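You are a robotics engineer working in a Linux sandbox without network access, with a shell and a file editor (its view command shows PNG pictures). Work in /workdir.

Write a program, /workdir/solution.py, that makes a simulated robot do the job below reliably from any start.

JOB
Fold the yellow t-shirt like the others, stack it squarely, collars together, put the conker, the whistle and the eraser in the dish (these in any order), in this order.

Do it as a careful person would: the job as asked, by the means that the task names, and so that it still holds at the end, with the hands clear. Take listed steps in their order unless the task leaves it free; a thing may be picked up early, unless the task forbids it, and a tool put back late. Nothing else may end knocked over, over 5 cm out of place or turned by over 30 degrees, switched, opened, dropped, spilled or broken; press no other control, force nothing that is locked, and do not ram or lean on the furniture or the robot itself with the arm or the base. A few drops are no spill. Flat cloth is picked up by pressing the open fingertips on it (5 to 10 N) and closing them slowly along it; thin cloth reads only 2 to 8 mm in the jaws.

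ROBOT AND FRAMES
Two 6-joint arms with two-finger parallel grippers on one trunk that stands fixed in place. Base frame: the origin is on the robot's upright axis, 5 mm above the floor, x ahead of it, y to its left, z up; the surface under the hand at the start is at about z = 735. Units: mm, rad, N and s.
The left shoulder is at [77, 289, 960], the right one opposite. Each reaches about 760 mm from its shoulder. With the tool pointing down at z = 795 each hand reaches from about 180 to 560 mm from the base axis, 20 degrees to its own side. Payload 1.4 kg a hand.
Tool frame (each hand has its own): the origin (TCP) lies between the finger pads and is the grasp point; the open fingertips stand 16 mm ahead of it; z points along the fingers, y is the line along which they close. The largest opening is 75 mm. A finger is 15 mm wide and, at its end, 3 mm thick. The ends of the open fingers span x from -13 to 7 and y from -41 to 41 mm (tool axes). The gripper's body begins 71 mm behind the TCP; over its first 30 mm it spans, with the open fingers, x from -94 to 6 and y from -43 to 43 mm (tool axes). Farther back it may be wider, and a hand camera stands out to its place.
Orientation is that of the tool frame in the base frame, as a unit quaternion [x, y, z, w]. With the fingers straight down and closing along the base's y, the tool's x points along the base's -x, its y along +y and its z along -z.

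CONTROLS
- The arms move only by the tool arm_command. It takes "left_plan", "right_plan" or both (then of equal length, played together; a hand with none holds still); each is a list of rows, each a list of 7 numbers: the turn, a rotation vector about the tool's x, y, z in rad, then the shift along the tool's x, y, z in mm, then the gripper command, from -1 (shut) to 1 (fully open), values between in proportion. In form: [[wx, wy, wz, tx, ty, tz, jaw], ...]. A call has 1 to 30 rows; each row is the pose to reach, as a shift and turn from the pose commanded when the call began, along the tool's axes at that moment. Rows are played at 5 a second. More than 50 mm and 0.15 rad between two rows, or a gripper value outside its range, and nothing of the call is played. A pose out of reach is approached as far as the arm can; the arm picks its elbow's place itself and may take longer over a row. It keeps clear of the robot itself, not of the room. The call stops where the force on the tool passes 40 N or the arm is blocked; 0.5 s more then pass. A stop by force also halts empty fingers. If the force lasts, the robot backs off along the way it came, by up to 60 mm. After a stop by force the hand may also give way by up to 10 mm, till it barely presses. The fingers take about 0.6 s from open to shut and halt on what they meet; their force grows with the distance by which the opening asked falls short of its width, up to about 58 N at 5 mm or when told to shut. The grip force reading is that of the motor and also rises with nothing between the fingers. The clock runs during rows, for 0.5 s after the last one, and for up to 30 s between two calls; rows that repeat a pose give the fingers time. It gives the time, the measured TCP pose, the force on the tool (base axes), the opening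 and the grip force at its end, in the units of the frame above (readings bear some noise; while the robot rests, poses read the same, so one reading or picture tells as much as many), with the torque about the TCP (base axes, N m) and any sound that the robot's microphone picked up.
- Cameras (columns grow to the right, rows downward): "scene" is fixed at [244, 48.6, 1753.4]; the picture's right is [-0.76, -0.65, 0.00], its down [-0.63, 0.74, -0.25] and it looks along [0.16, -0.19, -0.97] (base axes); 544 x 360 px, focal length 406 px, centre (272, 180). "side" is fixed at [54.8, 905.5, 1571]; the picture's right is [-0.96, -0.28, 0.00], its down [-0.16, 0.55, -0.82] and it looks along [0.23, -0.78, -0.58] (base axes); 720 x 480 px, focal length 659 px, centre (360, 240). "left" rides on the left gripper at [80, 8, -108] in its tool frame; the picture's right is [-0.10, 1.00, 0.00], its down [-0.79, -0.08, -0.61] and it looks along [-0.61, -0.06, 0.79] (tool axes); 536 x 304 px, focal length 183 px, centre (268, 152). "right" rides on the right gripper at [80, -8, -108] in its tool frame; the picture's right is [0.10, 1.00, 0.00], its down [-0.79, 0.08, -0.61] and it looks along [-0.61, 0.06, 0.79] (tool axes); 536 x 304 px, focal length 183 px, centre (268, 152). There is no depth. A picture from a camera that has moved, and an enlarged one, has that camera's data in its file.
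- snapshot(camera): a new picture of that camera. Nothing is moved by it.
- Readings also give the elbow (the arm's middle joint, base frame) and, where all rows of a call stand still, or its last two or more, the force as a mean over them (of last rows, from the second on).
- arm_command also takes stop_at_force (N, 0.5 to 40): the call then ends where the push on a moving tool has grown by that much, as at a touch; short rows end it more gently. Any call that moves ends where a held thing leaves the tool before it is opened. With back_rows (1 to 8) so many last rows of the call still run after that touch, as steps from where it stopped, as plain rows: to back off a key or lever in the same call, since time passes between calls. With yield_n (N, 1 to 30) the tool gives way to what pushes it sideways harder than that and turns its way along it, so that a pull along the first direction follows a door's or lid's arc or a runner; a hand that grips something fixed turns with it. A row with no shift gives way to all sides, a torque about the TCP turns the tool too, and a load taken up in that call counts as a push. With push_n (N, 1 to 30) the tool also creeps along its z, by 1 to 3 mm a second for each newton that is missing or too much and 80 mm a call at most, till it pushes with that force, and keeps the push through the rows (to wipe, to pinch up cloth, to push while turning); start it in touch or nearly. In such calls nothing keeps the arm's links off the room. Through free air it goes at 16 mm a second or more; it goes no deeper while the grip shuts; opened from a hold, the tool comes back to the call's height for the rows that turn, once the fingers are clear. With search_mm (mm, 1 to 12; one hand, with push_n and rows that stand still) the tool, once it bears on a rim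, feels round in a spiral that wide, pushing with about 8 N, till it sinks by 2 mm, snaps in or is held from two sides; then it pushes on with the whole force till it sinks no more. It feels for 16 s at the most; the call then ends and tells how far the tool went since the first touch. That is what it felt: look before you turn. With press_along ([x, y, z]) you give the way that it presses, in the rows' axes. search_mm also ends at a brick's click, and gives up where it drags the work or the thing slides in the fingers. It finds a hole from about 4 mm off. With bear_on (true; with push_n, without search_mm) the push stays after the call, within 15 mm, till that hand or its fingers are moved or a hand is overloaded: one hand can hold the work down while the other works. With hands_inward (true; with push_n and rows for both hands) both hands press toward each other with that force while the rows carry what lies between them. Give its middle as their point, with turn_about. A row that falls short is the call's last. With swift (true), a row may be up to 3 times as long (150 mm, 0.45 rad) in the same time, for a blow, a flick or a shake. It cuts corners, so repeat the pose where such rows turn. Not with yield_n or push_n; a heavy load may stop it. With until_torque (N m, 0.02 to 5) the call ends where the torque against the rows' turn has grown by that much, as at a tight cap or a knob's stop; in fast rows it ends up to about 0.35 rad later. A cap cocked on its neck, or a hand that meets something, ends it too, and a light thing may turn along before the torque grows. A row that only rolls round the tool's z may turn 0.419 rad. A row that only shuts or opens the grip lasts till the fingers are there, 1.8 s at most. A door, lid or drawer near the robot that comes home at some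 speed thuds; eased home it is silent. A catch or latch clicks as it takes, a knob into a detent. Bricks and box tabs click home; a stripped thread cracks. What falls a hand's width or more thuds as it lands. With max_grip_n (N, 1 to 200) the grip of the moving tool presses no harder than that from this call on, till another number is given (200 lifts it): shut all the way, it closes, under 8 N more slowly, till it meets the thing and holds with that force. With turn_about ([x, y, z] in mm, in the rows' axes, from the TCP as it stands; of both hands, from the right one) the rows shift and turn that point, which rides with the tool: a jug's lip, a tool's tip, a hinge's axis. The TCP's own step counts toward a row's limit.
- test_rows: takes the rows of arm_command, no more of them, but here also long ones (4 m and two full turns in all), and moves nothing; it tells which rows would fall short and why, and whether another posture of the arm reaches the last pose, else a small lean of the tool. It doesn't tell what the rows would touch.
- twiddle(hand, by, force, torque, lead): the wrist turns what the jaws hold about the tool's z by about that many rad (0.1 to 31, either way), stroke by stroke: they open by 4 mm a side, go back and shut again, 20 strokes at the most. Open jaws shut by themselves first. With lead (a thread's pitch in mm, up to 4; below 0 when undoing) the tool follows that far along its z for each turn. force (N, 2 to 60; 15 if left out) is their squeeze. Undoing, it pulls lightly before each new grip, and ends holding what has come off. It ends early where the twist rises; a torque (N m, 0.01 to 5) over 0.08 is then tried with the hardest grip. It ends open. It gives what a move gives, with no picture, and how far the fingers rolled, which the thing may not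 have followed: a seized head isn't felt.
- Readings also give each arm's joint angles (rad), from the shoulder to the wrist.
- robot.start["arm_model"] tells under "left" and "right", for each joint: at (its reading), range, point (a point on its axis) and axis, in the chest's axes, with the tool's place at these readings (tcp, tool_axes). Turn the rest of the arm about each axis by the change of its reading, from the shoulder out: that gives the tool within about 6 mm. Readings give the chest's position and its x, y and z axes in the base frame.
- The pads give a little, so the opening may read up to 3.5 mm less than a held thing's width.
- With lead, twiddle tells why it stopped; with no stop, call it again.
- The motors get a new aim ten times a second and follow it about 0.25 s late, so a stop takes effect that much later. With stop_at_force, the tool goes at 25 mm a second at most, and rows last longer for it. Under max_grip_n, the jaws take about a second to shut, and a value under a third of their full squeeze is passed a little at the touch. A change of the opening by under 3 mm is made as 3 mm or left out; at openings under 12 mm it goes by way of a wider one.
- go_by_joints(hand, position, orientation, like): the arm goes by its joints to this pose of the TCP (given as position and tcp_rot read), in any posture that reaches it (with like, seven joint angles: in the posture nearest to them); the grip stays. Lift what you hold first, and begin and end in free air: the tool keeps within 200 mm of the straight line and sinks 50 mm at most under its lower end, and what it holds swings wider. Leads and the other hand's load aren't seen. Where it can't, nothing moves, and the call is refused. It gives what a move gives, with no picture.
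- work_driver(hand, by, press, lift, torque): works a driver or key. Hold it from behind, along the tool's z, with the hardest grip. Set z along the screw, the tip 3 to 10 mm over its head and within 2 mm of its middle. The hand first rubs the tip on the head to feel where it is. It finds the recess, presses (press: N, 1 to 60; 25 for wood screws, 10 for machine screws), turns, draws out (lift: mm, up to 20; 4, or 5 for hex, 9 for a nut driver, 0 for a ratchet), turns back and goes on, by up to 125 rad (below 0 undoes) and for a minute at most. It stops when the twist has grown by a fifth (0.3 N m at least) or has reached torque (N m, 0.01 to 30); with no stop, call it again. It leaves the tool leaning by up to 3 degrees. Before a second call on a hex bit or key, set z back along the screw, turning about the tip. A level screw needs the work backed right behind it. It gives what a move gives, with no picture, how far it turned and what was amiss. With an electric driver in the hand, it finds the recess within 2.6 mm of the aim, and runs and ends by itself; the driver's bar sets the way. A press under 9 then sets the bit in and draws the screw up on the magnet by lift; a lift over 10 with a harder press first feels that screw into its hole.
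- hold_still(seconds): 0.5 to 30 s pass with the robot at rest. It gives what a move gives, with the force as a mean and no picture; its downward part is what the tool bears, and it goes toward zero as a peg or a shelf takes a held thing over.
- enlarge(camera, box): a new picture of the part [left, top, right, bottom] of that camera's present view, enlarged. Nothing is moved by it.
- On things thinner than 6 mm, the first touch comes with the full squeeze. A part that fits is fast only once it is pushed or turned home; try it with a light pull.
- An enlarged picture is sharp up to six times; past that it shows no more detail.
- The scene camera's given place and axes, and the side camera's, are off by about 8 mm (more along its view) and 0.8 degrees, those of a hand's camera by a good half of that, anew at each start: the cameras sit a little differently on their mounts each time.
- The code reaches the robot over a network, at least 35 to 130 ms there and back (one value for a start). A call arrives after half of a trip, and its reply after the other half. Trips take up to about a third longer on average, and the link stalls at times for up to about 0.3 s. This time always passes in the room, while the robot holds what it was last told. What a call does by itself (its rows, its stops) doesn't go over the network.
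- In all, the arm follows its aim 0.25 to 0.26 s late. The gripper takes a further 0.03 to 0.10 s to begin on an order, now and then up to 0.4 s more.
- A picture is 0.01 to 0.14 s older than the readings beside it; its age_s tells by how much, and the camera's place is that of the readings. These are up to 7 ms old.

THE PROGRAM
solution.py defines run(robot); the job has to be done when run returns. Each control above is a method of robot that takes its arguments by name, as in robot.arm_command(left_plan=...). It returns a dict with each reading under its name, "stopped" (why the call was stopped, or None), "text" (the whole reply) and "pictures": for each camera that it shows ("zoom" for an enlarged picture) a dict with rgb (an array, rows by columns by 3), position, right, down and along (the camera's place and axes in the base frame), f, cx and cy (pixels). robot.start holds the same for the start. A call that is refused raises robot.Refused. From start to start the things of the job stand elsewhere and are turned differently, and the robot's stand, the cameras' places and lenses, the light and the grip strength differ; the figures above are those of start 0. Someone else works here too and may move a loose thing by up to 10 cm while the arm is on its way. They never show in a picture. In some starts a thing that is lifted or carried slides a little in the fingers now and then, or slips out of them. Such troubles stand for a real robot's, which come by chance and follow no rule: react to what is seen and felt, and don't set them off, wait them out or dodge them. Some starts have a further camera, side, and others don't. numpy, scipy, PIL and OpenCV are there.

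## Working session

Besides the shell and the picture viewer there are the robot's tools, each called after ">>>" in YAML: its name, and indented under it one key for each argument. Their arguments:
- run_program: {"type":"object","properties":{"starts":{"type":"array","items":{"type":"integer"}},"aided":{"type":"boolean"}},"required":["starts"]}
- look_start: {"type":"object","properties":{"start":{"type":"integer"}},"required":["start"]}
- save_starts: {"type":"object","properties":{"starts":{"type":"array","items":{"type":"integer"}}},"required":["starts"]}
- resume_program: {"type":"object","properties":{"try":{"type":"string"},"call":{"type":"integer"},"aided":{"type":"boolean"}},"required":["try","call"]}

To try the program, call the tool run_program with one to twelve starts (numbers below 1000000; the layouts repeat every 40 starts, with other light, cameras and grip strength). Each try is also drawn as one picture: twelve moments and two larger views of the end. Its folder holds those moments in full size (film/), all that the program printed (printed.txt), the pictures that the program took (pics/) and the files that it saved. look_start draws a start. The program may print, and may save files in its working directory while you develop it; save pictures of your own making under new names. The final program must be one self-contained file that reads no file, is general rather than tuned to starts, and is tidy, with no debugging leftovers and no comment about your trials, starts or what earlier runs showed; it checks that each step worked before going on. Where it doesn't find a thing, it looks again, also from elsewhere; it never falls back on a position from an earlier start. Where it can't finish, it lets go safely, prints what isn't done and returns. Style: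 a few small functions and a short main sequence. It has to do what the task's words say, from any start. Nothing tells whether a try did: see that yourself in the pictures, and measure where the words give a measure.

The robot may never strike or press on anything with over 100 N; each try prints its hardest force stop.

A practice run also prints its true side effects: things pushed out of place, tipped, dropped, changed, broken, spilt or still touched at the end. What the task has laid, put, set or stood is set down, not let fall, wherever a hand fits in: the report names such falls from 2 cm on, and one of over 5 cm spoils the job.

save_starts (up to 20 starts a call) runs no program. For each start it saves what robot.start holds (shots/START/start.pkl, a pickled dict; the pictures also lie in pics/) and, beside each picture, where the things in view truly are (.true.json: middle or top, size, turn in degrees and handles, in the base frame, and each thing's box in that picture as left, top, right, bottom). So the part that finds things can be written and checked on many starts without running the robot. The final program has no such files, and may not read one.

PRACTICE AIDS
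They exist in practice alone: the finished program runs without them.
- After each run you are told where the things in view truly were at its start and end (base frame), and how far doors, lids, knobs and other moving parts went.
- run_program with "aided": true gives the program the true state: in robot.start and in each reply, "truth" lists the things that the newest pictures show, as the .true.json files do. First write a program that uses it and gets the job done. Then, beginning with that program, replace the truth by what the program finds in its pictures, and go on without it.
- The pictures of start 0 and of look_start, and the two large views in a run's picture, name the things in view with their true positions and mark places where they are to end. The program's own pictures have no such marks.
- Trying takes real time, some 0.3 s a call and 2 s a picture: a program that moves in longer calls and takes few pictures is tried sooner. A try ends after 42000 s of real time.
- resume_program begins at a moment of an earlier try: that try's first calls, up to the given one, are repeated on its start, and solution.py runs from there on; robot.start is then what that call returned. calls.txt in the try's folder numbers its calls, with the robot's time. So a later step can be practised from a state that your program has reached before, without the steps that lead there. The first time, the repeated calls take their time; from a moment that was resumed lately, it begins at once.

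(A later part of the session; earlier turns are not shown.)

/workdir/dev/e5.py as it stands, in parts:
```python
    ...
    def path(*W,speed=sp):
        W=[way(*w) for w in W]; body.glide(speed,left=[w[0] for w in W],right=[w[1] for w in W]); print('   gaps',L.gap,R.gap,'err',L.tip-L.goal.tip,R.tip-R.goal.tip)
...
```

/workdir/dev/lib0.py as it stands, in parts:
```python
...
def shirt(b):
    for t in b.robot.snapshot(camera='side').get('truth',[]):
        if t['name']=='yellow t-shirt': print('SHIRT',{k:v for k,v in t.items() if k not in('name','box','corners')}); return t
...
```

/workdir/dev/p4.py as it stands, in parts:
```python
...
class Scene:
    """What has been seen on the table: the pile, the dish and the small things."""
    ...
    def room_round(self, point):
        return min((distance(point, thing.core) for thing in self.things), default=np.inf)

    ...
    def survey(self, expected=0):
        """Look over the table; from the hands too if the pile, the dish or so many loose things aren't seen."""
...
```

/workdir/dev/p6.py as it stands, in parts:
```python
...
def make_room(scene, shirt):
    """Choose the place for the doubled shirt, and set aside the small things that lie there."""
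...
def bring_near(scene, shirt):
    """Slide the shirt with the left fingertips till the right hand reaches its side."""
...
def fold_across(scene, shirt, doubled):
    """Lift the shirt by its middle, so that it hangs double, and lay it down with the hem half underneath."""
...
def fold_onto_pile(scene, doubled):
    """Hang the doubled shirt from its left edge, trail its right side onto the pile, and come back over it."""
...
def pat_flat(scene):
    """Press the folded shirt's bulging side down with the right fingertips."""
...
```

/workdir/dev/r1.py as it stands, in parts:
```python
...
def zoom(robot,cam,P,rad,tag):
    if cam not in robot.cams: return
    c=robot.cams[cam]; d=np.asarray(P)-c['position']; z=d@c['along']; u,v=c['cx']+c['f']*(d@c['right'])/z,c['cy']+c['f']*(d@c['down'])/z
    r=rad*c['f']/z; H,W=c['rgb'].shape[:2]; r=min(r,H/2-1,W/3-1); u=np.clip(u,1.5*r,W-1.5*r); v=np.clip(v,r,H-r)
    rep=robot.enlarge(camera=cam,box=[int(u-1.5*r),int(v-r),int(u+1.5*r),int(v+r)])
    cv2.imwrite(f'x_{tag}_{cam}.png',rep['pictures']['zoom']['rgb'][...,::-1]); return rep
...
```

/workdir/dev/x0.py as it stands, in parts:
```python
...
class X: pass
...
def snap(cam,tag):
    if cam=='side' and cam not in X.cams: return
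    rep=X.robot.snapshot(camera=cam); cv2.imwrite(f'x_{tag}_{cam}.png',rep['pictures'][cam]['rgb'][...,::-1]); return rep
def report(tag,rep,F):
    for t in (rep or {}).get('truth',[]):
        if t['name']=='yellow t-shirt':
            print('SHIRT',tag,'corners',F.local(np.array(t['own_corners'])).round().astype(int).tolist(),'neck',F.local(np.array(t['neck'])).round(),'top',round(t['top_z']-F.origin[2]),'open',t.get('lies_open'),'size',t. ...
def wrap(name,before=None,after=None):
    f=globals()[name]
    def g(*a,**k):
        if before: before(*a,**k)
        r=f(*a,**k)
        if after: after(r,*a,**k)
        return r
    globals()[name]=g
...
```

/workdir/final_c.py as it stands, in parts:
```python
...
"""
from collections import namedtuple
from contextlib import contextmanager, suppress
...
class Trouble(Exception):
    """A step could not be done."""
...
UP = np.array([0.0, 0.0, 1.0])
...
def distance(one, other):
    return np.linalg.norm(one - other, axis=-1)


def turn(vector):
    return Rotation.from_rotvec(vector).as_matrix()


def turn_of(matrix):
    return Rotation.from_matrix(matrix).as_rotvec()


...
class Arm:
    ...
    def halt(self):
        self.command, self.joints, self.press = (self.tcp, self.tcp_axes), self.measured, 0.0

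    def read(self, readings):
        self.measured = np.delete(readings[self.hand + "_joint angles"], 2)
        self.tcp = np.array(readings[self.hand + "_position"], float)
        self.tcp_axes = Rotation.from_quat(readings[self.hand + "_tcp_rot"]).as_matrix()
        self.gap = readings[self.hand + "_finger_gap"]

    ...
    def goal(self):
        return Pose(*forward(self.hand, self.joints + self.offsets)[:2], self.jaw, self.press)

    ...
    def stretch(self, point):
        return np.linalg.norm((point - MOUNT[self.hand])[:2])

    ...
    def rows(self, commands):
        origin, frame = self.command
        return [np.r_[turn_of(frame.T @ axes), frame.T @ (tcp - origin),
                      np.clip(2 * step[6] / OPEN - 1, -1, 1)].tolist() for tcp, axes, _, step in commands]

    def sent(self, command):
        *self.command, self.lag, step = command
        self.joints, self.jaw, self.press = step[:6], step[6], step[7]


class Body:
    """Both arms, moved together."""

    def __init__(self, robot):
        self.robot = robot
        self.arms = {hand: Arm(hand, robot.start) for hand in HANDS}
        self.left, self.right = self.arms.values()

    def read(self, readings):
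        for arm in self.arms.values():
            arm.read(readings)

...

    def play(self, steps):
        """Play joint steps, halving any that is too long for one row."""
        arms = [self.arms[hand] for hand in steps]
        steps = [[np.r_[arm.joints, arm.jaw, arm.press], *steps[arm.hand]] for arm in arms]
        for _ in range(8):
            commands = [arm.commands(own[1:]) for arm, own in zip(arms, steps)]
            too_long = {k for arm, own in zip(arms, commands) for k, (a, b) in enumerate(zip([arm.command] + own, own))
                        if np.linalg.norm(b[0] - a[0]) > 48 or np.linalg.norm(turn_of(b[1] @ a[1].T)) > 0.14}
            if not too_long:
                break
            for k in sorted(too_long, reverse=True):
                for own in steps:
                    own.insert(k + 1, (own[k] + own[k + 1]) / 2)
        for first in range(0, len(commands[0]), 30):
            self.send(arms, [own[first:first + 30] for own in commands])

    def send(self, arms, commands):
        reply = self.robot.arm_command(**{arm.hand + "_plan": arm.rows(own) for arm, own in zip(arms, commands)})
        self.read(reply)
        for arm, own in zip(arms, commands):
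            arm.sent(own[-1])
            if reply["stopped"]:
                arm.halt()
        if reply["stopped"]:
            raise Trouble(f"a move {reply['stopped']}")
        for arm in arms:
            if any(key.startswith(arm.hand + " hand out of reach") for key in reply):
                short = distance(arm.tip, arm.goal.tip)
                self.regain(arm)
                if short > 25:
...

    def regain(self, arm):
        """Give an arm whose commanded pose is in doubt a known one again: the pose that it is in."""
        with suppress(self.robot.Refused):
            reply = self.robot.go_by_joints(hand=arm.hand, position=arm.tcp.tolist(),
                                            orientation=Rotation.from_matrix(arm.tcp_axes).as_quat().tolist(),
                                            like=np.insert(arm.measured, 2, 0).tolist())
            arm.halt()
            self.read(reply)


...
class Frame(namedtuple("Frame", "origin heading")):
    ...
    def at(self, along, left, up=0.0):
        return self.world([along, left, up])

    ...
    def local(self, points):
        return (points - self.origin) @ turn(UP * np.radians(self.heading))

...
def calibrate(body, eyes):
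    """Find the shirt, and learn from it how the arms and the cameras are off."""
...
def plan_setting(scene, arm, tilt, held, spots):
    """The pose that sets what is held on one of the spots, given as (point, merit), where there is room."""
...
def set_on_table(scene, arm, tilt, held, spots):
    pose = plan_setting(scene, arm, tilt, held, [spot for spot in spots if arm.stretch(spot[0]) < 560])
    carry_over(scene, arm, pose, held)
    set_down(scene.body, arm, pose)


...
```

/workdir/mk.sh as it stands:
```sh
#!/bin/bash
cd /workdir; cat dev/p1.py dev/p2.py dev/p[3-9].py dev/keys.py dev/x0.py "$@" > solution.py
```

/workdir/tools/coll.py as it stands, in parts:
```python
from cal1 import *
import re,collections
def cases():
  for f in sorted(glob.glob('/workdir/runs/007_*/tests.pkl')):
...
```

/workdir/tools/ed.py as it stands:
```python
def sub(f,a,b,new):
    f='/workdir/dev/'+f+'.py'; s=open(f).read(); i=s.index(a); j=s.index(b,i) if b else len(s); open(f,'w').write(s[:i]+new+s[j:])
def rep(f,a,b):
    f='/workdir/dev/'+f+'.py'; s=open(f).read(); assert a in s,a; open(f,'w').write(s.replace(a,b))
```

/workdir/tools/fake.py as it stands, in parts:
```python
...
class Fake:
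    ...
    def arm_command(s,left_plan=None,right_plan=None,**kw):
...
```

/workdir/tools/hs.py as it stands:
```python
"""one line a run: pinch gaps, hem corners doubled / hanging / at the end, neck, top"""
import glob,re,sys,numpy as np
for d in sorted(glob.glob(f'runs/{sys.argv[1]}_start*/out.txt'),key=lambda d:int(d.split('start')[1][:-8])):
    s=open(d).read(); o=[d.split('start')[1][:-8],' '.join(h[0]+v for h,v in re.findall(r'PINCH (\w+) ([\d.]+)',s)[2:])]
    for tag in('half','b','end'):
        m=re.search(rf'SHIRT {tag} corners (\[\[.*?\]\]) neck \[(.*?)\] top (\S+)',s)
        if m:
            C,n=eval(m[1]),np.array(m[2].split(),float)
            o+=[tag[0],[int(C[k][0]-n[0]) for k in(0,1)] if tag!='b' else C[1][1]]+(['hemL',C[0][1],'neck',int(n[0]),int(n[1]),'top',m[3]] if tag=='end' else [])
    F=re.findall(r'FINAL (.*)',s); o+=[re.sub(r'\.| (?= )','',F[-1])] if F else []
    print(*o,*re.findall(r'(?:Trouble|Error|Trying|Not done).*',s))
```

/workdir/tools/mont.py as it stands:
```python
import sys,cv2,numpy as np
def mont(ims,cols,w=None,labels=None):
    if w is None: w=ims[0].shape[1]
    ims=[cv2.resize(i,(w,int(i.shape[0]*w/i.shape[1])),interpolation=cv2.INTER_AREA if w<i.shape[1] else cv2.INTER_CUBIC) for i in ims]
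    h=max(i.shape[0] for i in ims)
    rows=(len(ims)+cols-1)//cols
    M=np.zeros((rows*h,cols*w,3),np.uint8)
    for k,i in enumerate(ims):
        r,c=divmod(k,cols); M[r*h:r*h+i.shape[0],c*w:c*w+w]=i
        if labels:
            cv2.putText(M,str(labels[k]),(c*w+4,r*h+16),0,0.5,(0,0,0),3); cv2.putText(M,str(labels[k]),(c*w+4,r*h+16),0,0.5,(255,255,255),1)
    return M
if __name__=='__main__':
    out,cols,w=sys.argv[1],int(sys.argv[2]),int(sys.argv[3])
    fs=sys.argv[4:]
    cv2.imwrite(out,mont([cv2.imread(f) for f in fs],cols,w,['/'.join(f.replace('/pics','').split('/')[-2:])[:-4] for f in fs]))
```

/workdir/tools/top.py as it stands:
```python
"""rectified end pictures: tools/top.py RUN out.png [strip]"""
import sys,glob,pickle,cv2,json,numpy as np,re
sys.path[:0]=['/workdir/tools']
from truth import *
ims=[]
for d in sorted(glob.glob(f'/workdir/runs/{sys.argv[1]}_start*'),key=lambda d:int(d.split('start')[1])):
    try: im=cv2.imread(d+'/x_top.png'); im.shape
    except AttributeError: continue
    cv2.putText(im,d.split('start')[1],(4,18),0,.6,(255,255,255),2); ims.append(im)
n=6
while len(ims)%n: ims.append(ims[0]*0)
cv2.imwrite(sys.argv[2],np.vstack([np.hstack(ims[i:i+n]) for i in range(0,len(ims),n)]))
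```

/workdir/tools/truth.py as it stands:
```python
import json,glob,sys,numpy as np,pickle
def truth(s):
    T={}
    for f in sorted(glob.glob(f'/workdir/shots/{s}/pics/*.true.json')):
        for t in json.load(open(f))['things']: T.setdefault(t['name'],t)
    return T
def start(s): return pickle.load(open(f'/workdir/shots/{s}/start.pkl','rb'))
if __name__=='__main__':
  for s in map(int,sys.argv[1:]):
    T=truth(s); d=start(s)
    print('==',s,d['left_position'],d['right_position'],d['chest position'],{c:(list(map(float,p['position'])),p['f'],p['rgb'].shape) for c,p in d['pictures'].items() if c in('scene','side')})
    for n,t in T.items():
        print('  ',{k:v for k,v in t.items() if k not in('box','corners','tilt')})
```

```bash
cd /workdir && cat dev/p[1-6].py > solution.py; for n in 704 706 709; do echo == $n; cut -c1-330 runs/048_start$n/out.txt | grep -v "^chest\|ft_force\|moment\|grasp_force\|File\|^    "; ls runs/048_start$n | grep x_ | tr '\n' ' '; done
```

```text
== 704
CAL [1.4 1.3 1.6] 0.1 [ 0.  -1.5  1.9 -2.5  0.8  0.1] [-0.8  0.9 -1.4  1.5 -1.1  0.2]
PLAN [500. 127.] -90 rS 613 block 2 places 22
THING l [503. 157.] 48 27 [-1.  3.] h -47 20
GOT 19.1 [ 0. -2.  1.]
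THING r [324.  94.] 31 29 [-2.  1.] h 8 0
GOT 31.3 [ 0. -1.  3.]
SEEN shirt s 2.7 [223. -23.] 0
SEEN shirt l 2.5 [228.   4.] 1
PINCH left 4.3 85 14
PINCH right 2.9 85 28
HOLD 4.1 2.9
SHORT ['experiment', 'g', 'fold_across', 'release', 'glide'] [('right hand out of reach, approached as far as the arm can', 'row 1 (row 1: the arm is stretched; short by 0.0 mm and 0.052 rad)')]
clock: 171.6
left_position: [557.7, 304.9, 760.2]
left_tcp_rot: [0.046, 0.951, 0.011, 0.307]
left_finger_gap: 25.2
left_joint angles: [-0.003, 0.775, 0.0, 1.765, -0.021, 1.562, -0.098]
left_elbow: [264.9, 301.0, 1149.0]
right_position: [286.0, 304.8, 776.5]
right_tcp_rot: [-0.538, 0.77, 0.174, 0.294]
right_finger_gap: 24.9
right_joint angles: [1.227, 1.321, 0.0, 0.634, 0.49, 1.623, -0.012]
right_elbow: [153.0, -39.9, 1025.0]
right hand out of reach, approached as far as the arm can: row 1 (row 1: the arm is stretched; short by 0.0 mm and 0.052 rad)
left joints allow a turn about the tool's z of: [1.92, -2.094]
right joints allow a turn about the tool's z of: [0.698, -2.094]
  ROW left [555. 309. 753.] [-0.009, 0.79, 1.765, -0.022, 1.573, -0.103]
  ROW left [555. 309. 753.] [-0.009, 0.79, 1.765, -0.022, 1.573, -0.103]
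  ROW left [543. 309. 772.] [-0.009, 0.709, 1.827, -0.008, 1.573, -0.103]
  ROW left [532. 309. 790.] [-0.008, 0.627, 1.884, 0.01, 1.573, -0.102]
  ROW left [528. 309. 808.] [-0.008, 0.572, 1.889, 0.06, 1.573, -0.102]
  ROW left [524. 308. 827.] [-0.008, 0.519, 1.887, 0.114, 1.573, -0.102]
  ROW left [523. 308. 848.] [-0.007, 0.469, 1.871, 0.17, 1.573, -0.102]
  ROW left [522. 308. 870.] [-0.007, 0.422, 1.851, 0.228, 1.573, -0.101]
  ROW left [518. 308. 888.] [-0.007, 0.377, 1.835, 0.289, 1.574, -0.101]
  ROW right [270. 305. 764.] [1.239, 1.346, 0.62, 0.511, 1.582, 0.004]
  ROW right [270. 305. 764.] [1.239, 1.346, 0.62, 0.511, 1.582, 0.004]
  ROW right [267. 297. 785.] [1.239, 1.218, 0.802, 0.441, 1.582, 0.004]
  ROW right [264. 288. 805.] [1.239, 1.111, 0.937, 0.396, 1.582, 0.004]
  ROW right [262. 282. 822.] [1.239, 1.063, 0.958, 0.434, 1.582, 0.004]
  ROW right [260. 275. 838.] [1.239, 1.02, 0.97, 0.476, 1.582, 0.004]
  ROW right [259. 271. 856.] [1.239, 0.98, 0.974, 0.512, 1.582, 0.004]
  ROW right [258. 269. 876.] [1.239, 0.943, 0.964, 0.552, 1.582, 0.004]
  ROW right [257. 267. 898.] [1.239, 0.911, 0.942, 0.596, 1.582, 0.004]
Traceback (most recent call last):
<run_path>.Trouble: the right hand fell short of its goal
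x_2hang_side.png x_g1_left.png x_g2_right.png x_p3_left.png x_p4_right.png x_short4_scene.png x_short4_side.png == 706
CAL [-4.5  6.  -1.2] 0.1 [-0.6  0.7 -0.8  1.6 -0.2 -0.7] [-1.1  1.9 -2.5  3.4 -2.8 -1.8]
PLAN [510.  77.] -90 rS 587 block 0 places 44
SEEN shirt s 2.9 [222. -10.] 1
SEEN shirt l 3.1 [231.   1.] 0
PINCH left 3.6 85 14
PINCH right 2.8 60 28
HOLD 3.2 2.8
SEEN half s 2.3 [335.  77.] -2
SHIRT half corners [[442, 167, 3], [450, -132, -23], [380, -129, -4], [328, 184, 2]] neck [442.  12.   8.] top 27 open 0.5 size None
SEEN half l 2.7 [341.  84.] 0
PINCH left 4.8 0 32
PINCH right 5.6 68 35
HOLD 4.4 5.6
SHIRT end corners [[107, 64, 67], [100, -18, 65], [21, 45, 65], [26, -35, 74]] neck [93. -2. 71.] top 104 open 0.26 size None
FINAL [-111.  -95.] [107. 103.] [218. 198.]
x_2hang_side.png x_3half_scene.png x_6b_side.png x_6hang_side.png x_7over_side.png x_9end_scene.png x_9end_side.png x_p1_left.png x_p2_right.png x_p3_left.png x_p4_right.png x_top.png == 709
CAL [4.9 1.1 2.3] -0.1 [-0.  -1.5  2.8 -4.   0.6  0.4] [-0.1 -0.5  0.7 -1.3  0.1  0.8]
PLAN [581.   7.] -80 rS 604 block 2 places 29
THING l [411.  39.] 49 25 [-4.  4.] h -8 0
GOT 19.0 [ 3. -1.  2.]
THING r [436. -18.] 51 23 [-5. -1.] h 22 0
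GOT 19.4 [2. 1. 2.]
SEEN shirt s 2.8 [229.  -6.] 0
SEEN shirt l 3.3 [228.   1.] 0
PINCH left 3.1 60 28
PINCH right 2.0 45 30
HOLD 3.1 2.0
SEEN half s 1.7 [334.  90.] 1
SHIRT half corners [[412, 151, 0], [424, -165, 6], [363, -161, -88], [340, 131, -1]] neck [439.  -0.   9.] top 27 open 0.46 size None
SEEN half l 2.0 [338.  87.] 4
PINCH left 6.5 0 32
PINCH right 4.4 89 30
WAY [154. -72.]
HOLD 4.1 4.1
SHIRT end corners [[100, 59, 62], [98, -23, 62], [-39, 38, 61], [20, -37, 71]] neck [ 56. -15.  92.] top 110 open 0.26 size None
FINAL [-104.  -92.] [113. 101.] [217. 193.]
x_2hang_side.png x_3half_scene.png x_6b_side.png x_6hang_side.png x_7over_side.png x_9end_scene.png x_9end_side.png x_g1_left.png x_g2_right.png x_p3_left.png x_p4_right.png x_p5_left.png x_p6_right.png x_top.png 
```

```bash
cd /workdir && grep -rh "out of reach, approached" runs/*/out.txt runs/*/printed.txt 2>/dev/null | cut -c1-260 | sort | uniq -c | sort -rn | head -20; grep -rl "out of reach, approached" runs/*/out.txt runs/*/printed.txt | head; grep -c go_by runs/0[2-4]*/calls.txt | grep -v ":0"; python3 tools/mont.py view/b.png 3 600 runs/048_start704/x_short4_scene.png runs/048_start704/x_short4_side.png runs/047_start709/pics/106_zoom.png runs/048_start709/x_2hang_side.png runs/048_start709/x_3half_scene.png runs/048_start709/x_6hang_side.png runs/048_start709/x_6b_side.png runs/048_start709/x_7over_side.png runs/048_start709/x_9end_scene.png
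```

```text
      2     {'right hand out of reach, approached as far as the arm can': "row 1 (row 1: the arm would meet the robot's body; short by 14.0 mm and 0.0 rad)"}
      2     {'left hand out of reach, approached as far as the arm can': 'row 8 (row 8: the arm would meet the other arm; short by 13.0 mm and 0.017 rad)', 'right hand out of reach, approached as far as the arm can': 'row 8 (row 8: the arm would meet the other arm; sh
      2     {'left hand out of reach, approached as far as the arm can': 'row 4 (row 4: the arm would meet the other arm; short by 13.0 mm and 0.0 rad)', 'stops so far': 1}
      1 right hand out of reach, approached as far as the arm can: row 1 (row 1: the arm is stretched; short by 0.0 mm and 0.052 rad)
      1 SHORT ['experiment', 'g', 'fold_across', 'release', 'glide'] [('right hand out of reach, approached as far as the arm can', 'row 1 (row 1: the arm is stretched; short by 0.0 mm and 0.052 rad)')]
      1     {'right hand out of reach, approached as far as the arm can': 'row 9 (row 9: the arm is stretched; short by 6.0 mm and 0.017 rad)'}
      1     {'right hand out of reach, approached as far as the arm can': 'row 9 (row 9: joint 4 at its end (1 is at the shoulder); short by 28.0 mm and 0.035 rad)'}
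      1     {'right hand out of reach, approached as far as the arm can': 'row 7 (row 7: the arm would meet the other arm; short by 8.0 mm and 0.0 rad)', 'stops so far': 1}
      1     {'right hand out of reach, approached as far as the arm can': 'row 7 (row 7: joint 6 at its end (1 is at the shoulder); short by 16.0 mm and 0.035 rad)'}
      1     {'right hand out of reach, approached as far as the arm can': 'row 6 (row 6: the arm would meet the other arm; short by 24.0 mm and 0.07 rad)'}
      1     {'right hand out of reach, approached as far as the arm can': 'row 5 (row 5: the arm is stretched; short by 13.0 mm and 0.017 rad)', 'stops so far': 1}
      1     {'right hand out of reach, approached as far as the arm can': 'row 4 (row 4: the arm would meet the other arm; short by 6.0 mm and 0.017 rad)'}
      1     {'right hand out of reach, approached as far as the arm can': 'row 4 (row 4: the arm would meet the other arm; short by 24.0 mm and 0.07 rad)', 'stops so far': 1}
      1     {'right hand out of reach, approached as far as the arm can': 'row 4 (row 4: the arm would meet the other arm; short by 10.0 mm and 0.0 rad)', 'stops so far': 1}
      1     {'right hand out of reach, approached as far as the arm can': 'row 4 (row 4: the arm is stretched; short by 15.0 mm and 0.035 rad)'}
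      1     {'right hand out of reach, approached as far as the arm can': 'row 4 (row 4: the arm is stretched; short by 14.0 mm and 0.017 rad)', 'stops so far': 1}
      1     {'right hand out of reach, approached as far as the arm can': 'row 3 (row 3: the arm would meet the other arm; short by 15.0 mm and 0.017 rad)'}
      1     {'right hand out of reach, approached as far as the arm can': 'row 3 (row 3: joint 4 at its end (1 is at the shoulder); short by 7.0 mm and 0.052 rad)', 'stops so far': 1}
      1     {'right hand out of reach, approached as far as the arm can': 'row 3 (row 3: joint 4 at its end (1 is at the shoulder); short by 7.0 mm and 0.017 rad)', 'stops so far': 1}
      1     {'right hand out of reach, approached as far as the arm can': 'row 2 (row 2: the arm would meet the other arm; short by 16.0 mm and 0.017 rad)', 'stops so far': 1}
runs/007_start9/out.txt
runs/048_start704/out.txt
runs/006_start169/printed.txt
runs/006_start209/printed.txt
runs/006_start249/printed.txt
runs/006_start289/printed.txt
runs/006_start329/printed.txt
runs/006_start369/printed.txt
runs/006_start449/printed.txt
runs/006_start89/printed.txt
runs/020_start58/calls.txt:10
runs/034_start39/calls.txt:1
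runs/037_start20/calls.txt:2
runs/038_start20/calls.txt:2
runs/039_start20/calls.txt:2
runs/040_start20/calls.txt:2
runs/041_start20/calls.txt:2
runs/042_start20/calls.txt:2
runs/043_start20/calls.txt:2
runs/044_start20/calls.txt:2
runs/045_start20/calls.txt:2
runs/047_start704/calls.txt:2
runs/047_start706/calls.txt:2
runs/048_start704/calls.txt:1
```

View /workdir/view/b.png

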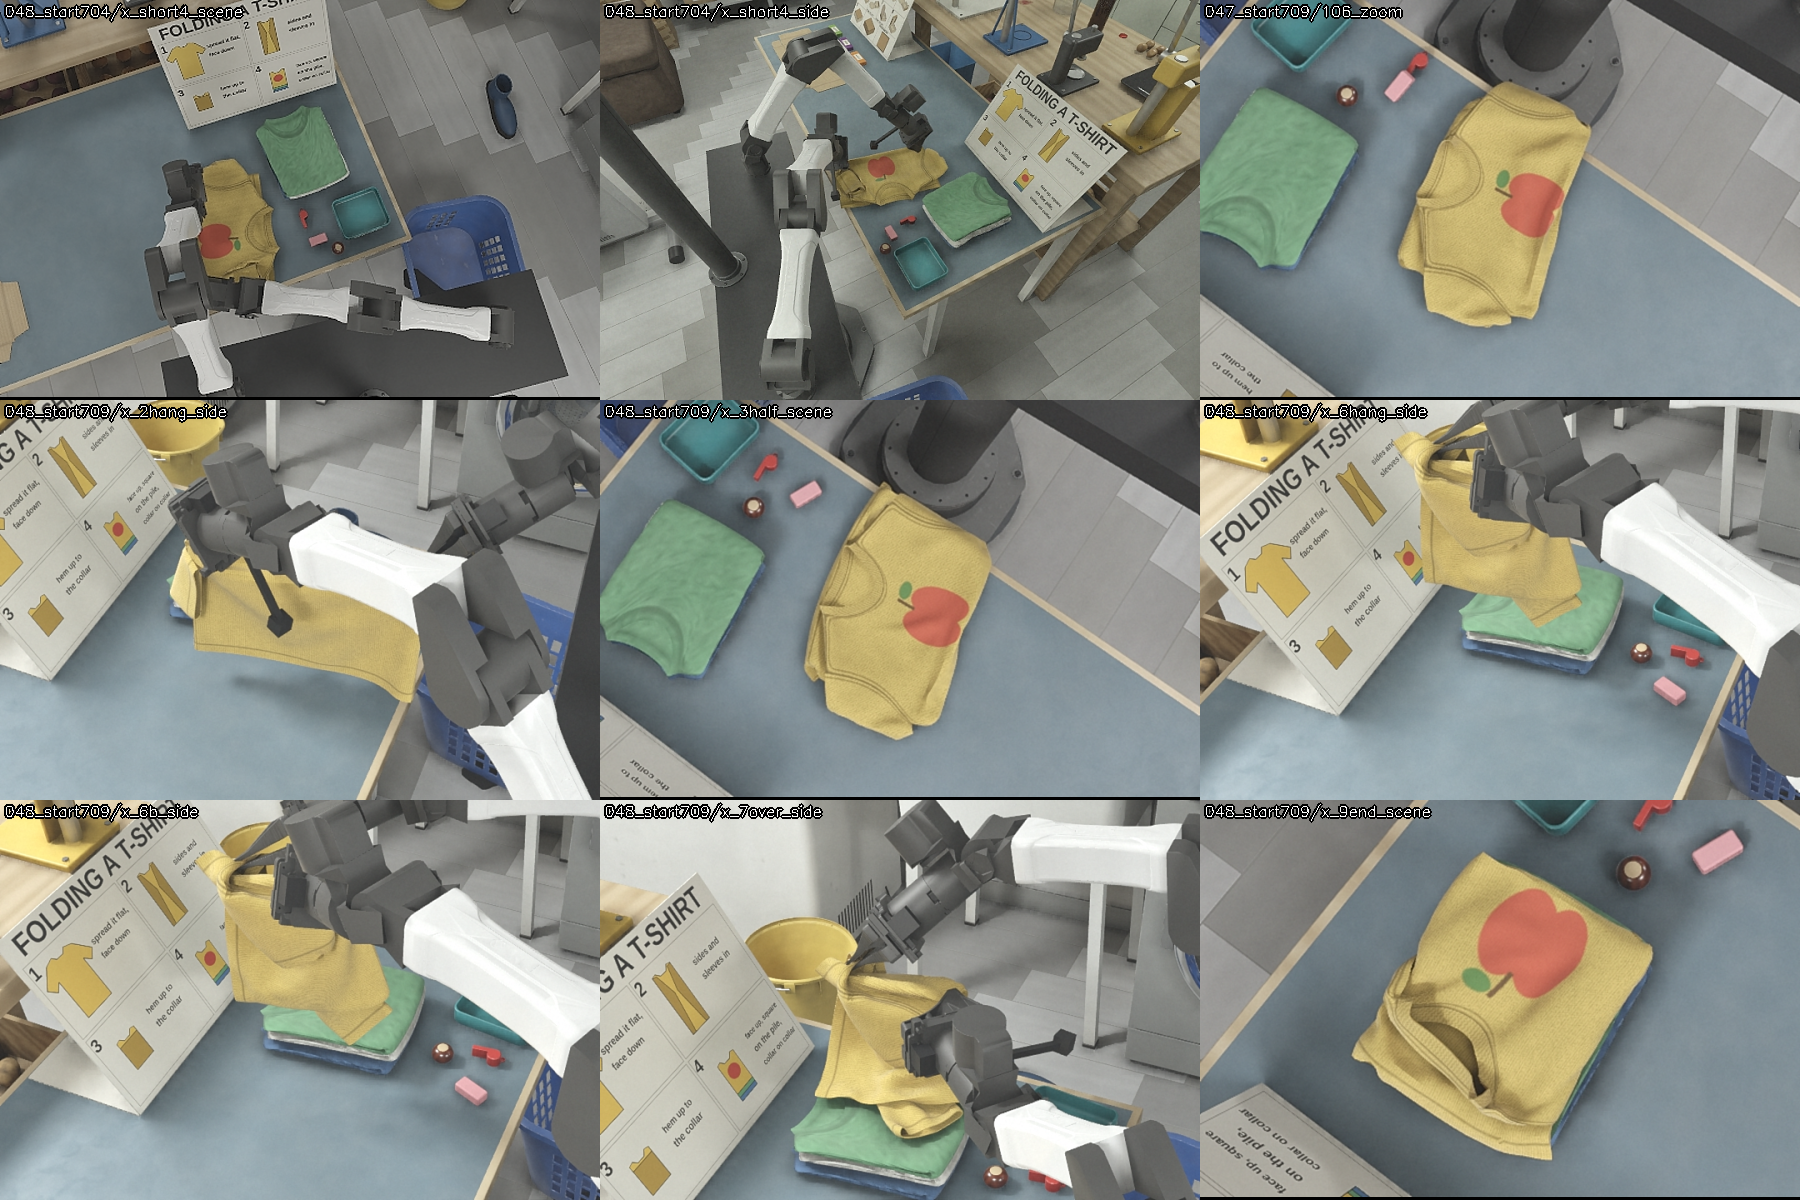

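```bash
cd /workdir && python3 - <<'E'
import sys; sys.path.insert(0,'tools')
from ed import *
rep('p1','from collections import namedtuple','import re\nfrom collections import namedtuple')
rep('p1','''class Body:
''','''def subdivided(arms, steps):
    """The arms' commands for their joint steps, with any step halved that is too long for one row."""
    steps = [[np.r_[arm.joints, arm.jaw, arm.press], *own] for arm, own in zip(arms, steps)]
    for _ in range(8):
        commands = [arm.commands(own[1:]) for arm, own in zip(arms, steps)]
        too_long = {k for arm, own in zip(arms, commands) for k, (a, b) in enumerate(zip([arm.command] + own, own))
                    if distance(a[0], b[0]) > 48 or np.linalg.norm(turn_of(b[1] @ a[1].T)) > 0.14}
        if not too_long:
            break
        for k, own in product(sorted(too_long, reverse=True), steps):
            own.insert(k + 1, (own[k] + own[k + 1]) / 2)
    return commands


class Body:
''')
sub('p1','    def play(self, steps):','    def regain(self, arm):','''    def play(self, steps):
        """Play each named hand's joint steps, in as many calls as it takes."""
        arms, steps = [self.arms[hand] for hand in steps], list(steps.values())
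        while len(steps[0]):
            commands = subdivided(arms, steps)
            played = self.send(arms, [own[:30] for own in commands])
            steps = [[step for *_, step in own[played:]] for own in commands]

    def send(self, arms, commands):
        """Make one call, and tell how many rows it played: a row that falls short is its last."""
        reply = self.robot.arm_command(**{arm.hand + "_plan": arm.rows(own) for arm, own in zip(arms, commands)})
        self.read(reply)
        short_rows = re.findall(r"row (\\d+)", " ".join(str(reply[key]) for key in reply if "out of reach" in key))
        played = max(map(int, short_rows), default=len(commands[0]))
        for arm, own in zip(arms, commands):
            arm.sent(own[played - 1])
            if reply["stopped"]:
                arm.halt()
        if reply["stopped"]:
            raise Trouble(f"a move {reply['stopped']}")
        if short_rows:
            missing = max(distance(arm.tip, arm.goal.tip) for arm in arms)
            for arm in arms:
                self.regain(arm)
            if missing > 40:
                raise Trouble("a hand fell short of its goal")
        return played

''')
rep('p5','''    pose = plan_setting(scene, arm, tilt, held, [spot for spot in spots if arm.stretch(spot[0]) < 560])
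''','''    """Set what is held on one of the spots, far enough from the other things to be told from them."""
    spots = [(point, merit + min(scene.room_round(point), 80)) for point, merit in spots if arm.stretch(point) < 560]
    pose = plan_setting(scene, arm, tilt, held, spots)
''')
E
cat > dev/e17.py <<'E'

def experiment(robot):
    scene=Scene(robot); shirt=calibrate(scene.body,scene.eyes); scene.height=shirt.origin[2]; scene.survey(3); X.pics=False
    place=make_room(scene,shirt); doubled=fold_across(scene,bring_near(scene,shirt),place); scene.survey()
    body=scene.body; real=body.glide; X.k=0
    def shot():
        X.k+=1; g=body.right.goal
        if X.fake: return
        report('r%d'%X.k,zoom('scene',scene.pile.at(40,0,90),130,'r%d'%X.k),scene.pile); zoom('side',scene.pile.at(50,20,90),120,'r%d'%X.k); snap('right','r%d'%X.k)
        print('  hand',scene.pile.local(body.right.tip).round(),'z',(turn(-UP*np.radians(scene.pile.heading))@g.axes[:,2]*10).round(),'y',(turn(-UP*np.radians(scene.pile.heading))@g.axes[:,1]*10).round(),body.right.gap)
    def glide(speed=120.,**p):
        if X.c==6 and X.k<4:
            if X.k==0: shot(); real(speed,**p); shot()
            else: real(speed,**{h:v[:3] for h,v in p.items()}); shot(); real(speed,**{h:v[3:] for h,v in p.items()}); shot()
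        else: real(speed,**p)
    body.glide=glide
    wrap('close_on',None,lambda *a:snap('right','pinch'))
    fold_onto_pile(scene,doubled); pat_flat(scene)
E
./mk.sh dev/e17.py; python3 tools/fake.py 24 28 | tail -22
```

```text
START 24
PLAN [500. 117.] -90 rS 606 block 2 places 176
  time 236
START 28
PLAN [510.  77.] -90 rS 587 block 0 places 78
  time 169
```

>>> run_program:
  starts: [704,709,749,29,748,28]
  aided: true

```text
start 704: the program ran to its end; ended at 252 s after 134 calls; force stops 0; side effects: none; picture: runs/049_start704/film.png
truly, at the start (base frame, mm): yellow t-shirt middle [480.0, 430.0, 743.0], its own corners (two of the hem, then the upper outer ends) [[241.0, 587.0, 742.0], [256.0, 254.0, 743.0], [605.0, 183.0, 743.0], [583.0, 687.0, 743.0]], the middle of its top edge [682.0, 439.0, 742.0], 100% lying open; conker middle [322.0, 94.0, 752.0], turned 171.0 degrees; finds dish top [401.0, -102.0, 744.0], turned -83.0 degrees; whistle middle [422.0, 39.0, 749.0], turned 8.0 degrees; eraser middle [502.0, 157.0, 748.0], turned -46.0 degrees; dish middle [401.0, -102.0, 754.0], turned -83.0 degrees
truly, at the end (base frame, mm): yellow t-shirt middle [590.0, 6.0, 814.0], its own corners (two of the hem, then the upper outer ends) [[685.0, 50.0, 804.0], [708.0, -14.0, 804.0], [611.0, 54.0, 804.0], [623.0, -25.0, 812.0]], the middle of its top edge [687.0, 26.0, 810.0], 28% lying open; conker middle [369.0, 36.0, 753.0], turned -144.0 degrees; finds dish top [401.0, -102.0, 744.0], turned -83.0 degrees; whistle middle [427.0, 37.0, 749.0], turned 14.0 degrees; eraser middle [342.0, 1.0, 748.0], turned -83.0 degrees

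start 709: the program ran to its end; ended at 242 s after 133 calls; force stops 0; side effects: none; picture: runs/049_start709/film.png
truly, at the start (base frame, mm): yellow t-shirt middle [651.0, 197.0, 733.0], its own corners (two of the hem, then the upper outer ends) [[440.0, 389.0, 733.0], [402.0, 58.0, 733.0], [736.0, -67.0, 734.0], [794.0, 435.0, 734.0]], the middle of its top edge [853.0, 174.0, 733.0], 100% lying open; conker middle [492.0, -180.0, 743.0], turned -107.0 degrees; finds dish top [434.0, -299.0, 735.0], turned -9.0 degrees; whistle middle [435.0, -13.0, 740.0], turned -144.0 degrees; eraser middle [405.0, 39.0, 739.0], turned -8.0 degrees; dish middle [434.0, -299.0, 745.0], turned -9.0 degrees; folded green t-shirt middle [657.0, -194.0, 783.0], turned -87.0 degrees; folded white t-shirt middle [663.0, -196.0, 762.0], turned -86.0 degrees; folded blue t-shirt middle [669.0, -192.0, 741.0], turned -88.0 degrees
truly, at the end (base frame, mm): yellow t-shirt middle [637.0, -202.0, 806.0], its own corners (two of the hem, then the upper outer ends) [[736.0, -137.0, 796.0], [748.0, -234.0, 795.0], [617.0, -169.0, 794.0], [657.0, -235.0, 804.0]], the middle of its top edge [738.0, -207.0, 814.0], 27% lying open; conker middle [492.0, -180.0, 743.0], turned -107.0 degrees; finds dish top [434.0, -299.0, 735.0], turned -9.0 degrees; whistle middle [410.0, -119.0, 740.0], turned -171.0 degrees; eraser middle [449.0, -120.0, 749.0], turned -14.0 degrees

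start 749: the program ran to its end; ended at 250 s after 133 calls; force stops 0; side effects: none; picture: runs/049_start749/film.png
truly, at the start (base frame, mm): yellow t-shirt middle [651.0, 197.0, 742.0], its own corners (two of the hem, then the upper outer ends) [[440.0, 389.0, 741.0], [402.0, 58.0, 742.0], [736.0, -66.0, 742.0], [794.0, 435.0, 742.0]], the middle of its top edge [852.0, 174.0, 741.0], 100% lying open; conker middle [492.0, -180.0, 751.0], turned -107.0 degrees; finds dish top [435.0, -299.0, 743.0], turned -9.0 degrees; whistle middle [435.0, -13.0, 748.0], turned -144.0 degrees; eraser middle [405.0, 39.0, 747.0], turned -8.0 degrees; dish middle [435.0, -299.0, 753.0], turned -9.0 degrees
truly, at the end (base frame, mm): yellow t-shirt middle [646.0, -198.0, 815.0], its own corners (two of the hem, then the upper outer ends) [[752.0, -126.0, 803.0], [746.0, -195.0, 803.0], [665.0, -153.0, 803.0], [684.0, -231.0, 813.0]], the middle of its top edge [751.0, -209.0, 816.0], 26% lying open; conker middle [492.0, -180.0, 751.0], turned -107.0 degrees; finds dish top [435.0, -299.0, 743.0], turned -9.0 degrees; whistle middle [422.0, -97.0, 748.0], turned -144.0 degrees; eraser middle [456.0, -103.0, 758.0], turned -15.0 degrees

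start 29: the program ran to its end; ended at 239 s after 135 calls; force stops 0; side effects: none; picture: runs/049_start29/film.png
truly, at the start (base frame, mm): yellow t-shirt middle [651.0, 197.0, 735.0], its own corners (two of the hem, then the upper outer ends) [[440.0, 389.0, 734.0], [402.0, 58.0, 735.0], [736.0, -67.0, 735.0], [794.0, 435.0, 735.0]], the middle of its top edge [853.0, 174.0, 734.0], 100% lying open; conker middle [492.0, -180.0, 744.0], turned -107.0 degrees; finds dish top [434.0, -299.0, 736.0], turned -9.0 degrees; whistle middle [435.0, -13.0, 741.0], turned -144.0 degrees; eraser middle [405.0, 39.0, 740.0], turned -8.0 degrees; dish middle [434.0, -299.0, 746.0], turned -9.0 degrees
truly, at the end (base frame, mm): yellow t-shirt middle [643.0, -194.0, 807.0], its own corners (two of the hem, then the upper outer ends) [[746.0, -97.0, 790.0], [749.0, -232.0, 796.0], [639.0, -142.0, 796.0], [682.0, -216.0, 804.0]], the middle of its top edge [746.0, -206.0, 819.0], 28% lying open; conker middle [492.0, -180.0, 744.0], turned -107.0 degrees; finds dish top [434.0, -299.0, 736.0], turned -9.0 degrees; whistle middle [426.0, -117.0, 741.0], turned -178.0 degrees; eraser middle [453.0, -102.0, 740.0], turned -9.0 degrees

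start 748: the program ran to its end; ended at 192 s after 105 calls; force stops 0; side effects: none; picture: runs/049_start748/film.png
truly, at the start (base frame, mm): yellow t-shirt middle [590.0, 242.0, 737.0], its own corners (two of the hem, then the upper outer ends) [[378.0, 432.0, 736.0], [342.0, 101.0, 737.0], [677.0, -21.0, 737.0], [731.0, 481.0, 737.0]], the middle of its top edge [792.0, 220.0, 736.0], 100% lying open; conker middle [426.0, -132.0, 746.0], turned 84.0 degrees; finds dish top [367.0, -267.0, 738.0], turned -94.0 degrees; whistle middle [332.0, -100.0, 743.0], turned 115.0 degrees; eraser middle [408.0, -29.0, 742.0], turned 103.0 degrees; dish middle [367.0, -267.0, 748.0], turned -94.0 degrees; folded green t-shirt middle [589.0, -164.0, 786.0], turned -90.0 degrees; folded white t-shirt middle [595.0, -168.0, 765.0], turned -89.0 degrees; folded blue t-shirt middle [599.0, -164.0, 744.0], turned -92.0 degrees
truly, at the end (base frame, mm): yellow t-shirt middle [585.0, -165.0, 808.0], its own corners (two of the hem, then the upper outer ends) [[696.0, -111.0, 801.0], [705.0, -197.0, 797.0], [612.0, -111.0, 798.0], [604.0, -202.0, 806.0]], the middle of its top edge [685.0, -165.0, 807.0], 27% lying open; conker middle [426.0, -132.0, 746.0], turned 84.0 degrees; finds dish top [367.0, -267.0, 738.0], turned -94.0 degrees; whistle middle [332.0, -100.0, 743.0], turned 115.0 degrees; eraser middle [408.0, -29.0, 742.0], turned 103.0 degrees

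start 28: the program ran to its end; ended at 193 s after 108 calls; force stops 0; side effects: none; picture: runs/049_start28/film.png
truly, at the start (base frame, mm): yellow t-shirt middle [590.0, 242.0, 735.0], its own corners (two of the hem, then the upper outer ends) [[378.0, 432.0, 735.0], [342.0, 101.0, 735.0], [677.0, -21.0, 736.0], [731.0, 481.0, 736.0]], the middle of its top edge [792.0, 220.0, 735.0], 100% lying open; conker middle [426.0, -132.0, 745.0], turned 84.0 degrees; finds dish top [367.0, -267.0, 737.0], turned -94.0 degrees; whistle middle [332.0, -100.0, 742.0], turned 115.0 degrees; eraser middle [408.0, -29.0, 741.0], turned 103.0 degrees; dish middle [367.0, -267.0, 747.0], turned -94.0 degrees; folded green t-shirt middle [589.0, -164.0, 785.0], turned -90.0 degrees; folded white t-shirt middle [595.0, -168.0, 764.0], turned -89.0 degrees; folded blue t-shirt middle [599.0, -164.0, 743.0], turned -92.0 degrees
truly, at the end (base frame, mm): yellow t-shirt middle [584.0, -167.0, 810.0], its own corners (two of the hem, then the upper outer ends) [[675.0, -154.0, 797.0], [626.0, -179.0, 812.0], [632.0, -153.0, 796.0], [590.0, -196.0, 818.0]], the middle of its top edge [690.0, -154.0, 800.0], 27% lying open; conker middle [426.0, -132.0, 745.0], turned 84.0 degrees; finds dish top [367.0, -267.0, 737.0], turned -94.0 degrees; whistle middle [332.0, -100.0, 742.0], turned 115.0 degrees; eraser middle [408.0, -29.0, 741.0], turned 103.0 degrees
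```

```bash
cd /workdir && cat dev/p[1-6].py > solution.py; python3 tools/hs.py 049; grep -c go_by runs/049*/calls.txt; for n in 704 709 749 29 748 28; do echo == $n; grep "SHIRT r\|hand \|WAY\|SEEN half\|SHIRT half" runs/049_start$n/out.txt | sed 's/SHIRT \(r.\) corners.*neck/\1 neck/; s/open.*//' | tr '\n' ' ' | sed 's/ r\([0-9]\)/\nr\1/g'; echo; done; python3 tools/top.py 049 view/a.png
```

```text
28 l4.7 r8.1 h [-9, 16] e [-15, -64] hemL 15 neck 105 15 top 104 [-106 -109] [116 96] [222 205]
29 l4.7 r5.0 h [-36, -17] e [6, 1] hemL 94 neck 89 -15 top 93 [-118 -99] [106 106] [224 205]
704 l4.6 r5.2 h [-5, 0] e [2, 14] hemL 27 neck 95 3 top 95 [-106 -97] [116 97] [222 195]
709 l4.1 r5.1 h [-9, 5] e [3, 8] hemL 54 neck 76 -16 top 107 [-120 -106] [103 93] [223 200]
748 l3.8 r5.4 h [4, 14] e [11, 20] hemL 59 neck 101 5 top 103 [-106 -95] [116 102] [221 197]
749 l4.6 r5.5 h [-1, -8] e [8, -4] hemL 63 neck 90 -19 top 99 [-109 -100] [106 95] [215 195]
runs/049_start28/calls.txt:2
runs/049_start29/calls.txt:0
runs/049_start704/calls.txt:2
runs/049_start709/calls.txt:0
runs/049_start748/calls.txt:0
runs/049_start749/calls.txt:0
== 704
SEEN half s 2.3 [325.  76.] -5 SHIRT half corners [[430, 165, 1], [435, -158, -3], [416, -113, 21], [340, 200, 0]] neck [435.  -5.   7.] top 38  SEEN half l 2.6 [337.  85.] 1
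r1 neck [76. -2. 97.] top 113    hand [63. 54. 87.] z [ 6.  5. -7.] y [-8.  2. -5.] 4.6
r2 neck [95.  4. 69.] top 102    hand [101.  51.  91.] z [ 7.  5. -6.] y [-7.  3. -6.] 11.9
r3 neck [94.  4. 69.] top 100    hand [ 77.  30. 108.] z [ 7.  5. -6.] y [-7.  3. -6.] 24.9
r4 neck [94.  4. 69.] top 100    hand [ 59.  23. 193.] z [ 7.  5. -6.] y [-7.  3. -6.] 24.9 
== 709
SEEN half s 1.6 [334.  88.] 1 SHIRT half corners [[419, 142, 0], [433, -172, 2], [361, -157, -90], [320, 131, -1]] neck [428.   6.   5.] top 25  SEEN half l 2.0 [333.  81.] 1 WAY [154. -70.]
r1 neck [ 55. -15.  94.] top 116    hand [64. 49. 89.] z [ 6.  3. -7.] y [-8.  2. -6.] 4.8
r2 neck [ 78. -15.  82.] top 116    hand [101.  52.  93.] z [ 7.  3. -6.] y [-7.  2. -7.] 13.9
r3 neck [ 78. -15.  81.] top 114    hand [ 76.  37. 108.] z [ 7.  3. -6.] y [-7.  2. -7.] 24.8
r4 neck [ 78. -15.  81.] top 114    hand [ 53.  34. 195.] z [ 7.  3. -6.] y [-7.  2. -7.] 24.8 
== 749
SEEN half s 2.0 [335.  84.] -1 SHIRT half corners [[438, 145, -1], [431, -143, -36], [376, -140, -10], [331, 164, -2]] neck [439.   2.   7.] top 26  SEEN half l 2.0 [335.  84.] -1 WAY [154. -70.]
r1 neck [ 33. -21.  98.] top 131    hand [59. 51. 86.] z [ 6.  3. -7.] y [-8.  2. -6.] 5.3
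r2 neck [ 95. -17.  76.] top 110    hand [99. 52. 88.] z [ 7.  3. -6.] y [-7.  2. -7.] 14.2
r3 neck [ 93. -17.  74.] top 110    hand [ 73.  37. 107.] z [ 7.  3. -6.] y [-7.  2. -7.] 25.2
r4 neck [ 93. -17.  74.] top 110    hand [ 54.  34. 196.] z [ 7.  3. -6.] y [-7.  2. -7.] 25.2 
== 29
SEEN half s 2.1 [334.  90.] 1 SHIRT half corners [[400, 143, 0], [419, -146, -6], [364, -125, 5], [367, 160, -1]] neck [436.  -3.  16.] top 35  SEEN half l 2.0 [333.  90.] 1 WAY [154. -78.]
r1 neck [ 69. -13.  97.] top 121    hand [62. 52. 87.] z [ 6.  3. -7.] y [-8.  2. -6.] 4.7
r2 neck [ 91. -15.  85.] top 106    hand [98. 52. 90.] z [ 7.  4. -6.] y [-7.  2. -7.] 13.8
r3 neck [ 90. -15.  85.] top 101    hand [ 73.  39. 103.] z [ 7.  4. -6.] y [-7.  2. -7.] 24.8
r4 neck [ 90. -15.  85.] top 101    hand [ 56.  36. 198.] z [ 7.  4. -6.] y [-7.  2. -7.] 24.8 
== 748
SEEN half s 1.8 [333.  78.] -1 SHIRT half corners [[439, 167, 2], [449, -127, -9], [378, -118, 9], [319, 175, 1]] neck [435.   7.   9.] top 36  SEEN half l 1.8 [338.  86.] 2
r1 neck [85.  1. 95.] top 130    hand [62. 50. 87.] z [ 4.  3. -9.] y [-9.  2. -3.] 5.4
r2 neck [100.   5.  75.] top 101    hand [100.  53.  93.] z [ 5.  4. -8.] y [-9.  2. -4.] 13.8
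r3 neck [100.   5.  73.] top 103    hand [ 83.  39. 119.] z [ 5.  4. -8.] y [-9.  2. -4.] 24.8
r4 neck [100.   5.  73.] top 104    hand [ 65.  33. 207.] z [ 5.  4. -8.] y [-9.  2. -4.] 24.8 
== 28
SEEN half s 1.8 [337.  78.] -2 SHIRT half corners [[428, 163, 2], [453, -134, -22], [381, -141, -2], [311, 181, 1]] neck [437.  19.  11.] top 38  SEEN half l 2.3 [338.  86.] 2
r1 neck [83. 21. 99.] top 118    hand [60. 50. 86.] z [ 4.  3. -9.] y [-9.  2. -3.] 4.4
r2 neck [99. 23. 86.] top 115    hand [83. 53. 72.] z [ 5.  4. -8.] y [-9.  2. -4.] 13.9
r3 neck [109.  19.  69.] top 115    hand [ 80.  37. 113.] z [ 5.  4. -8.] y [-9.  2. -4.] 25.0
r4 neck [109.  19.  69.] top 115    hand [ 63.  31. 204.] z [ 5.  4. -8.] y [-9.  2. -4.] 25.0 
```

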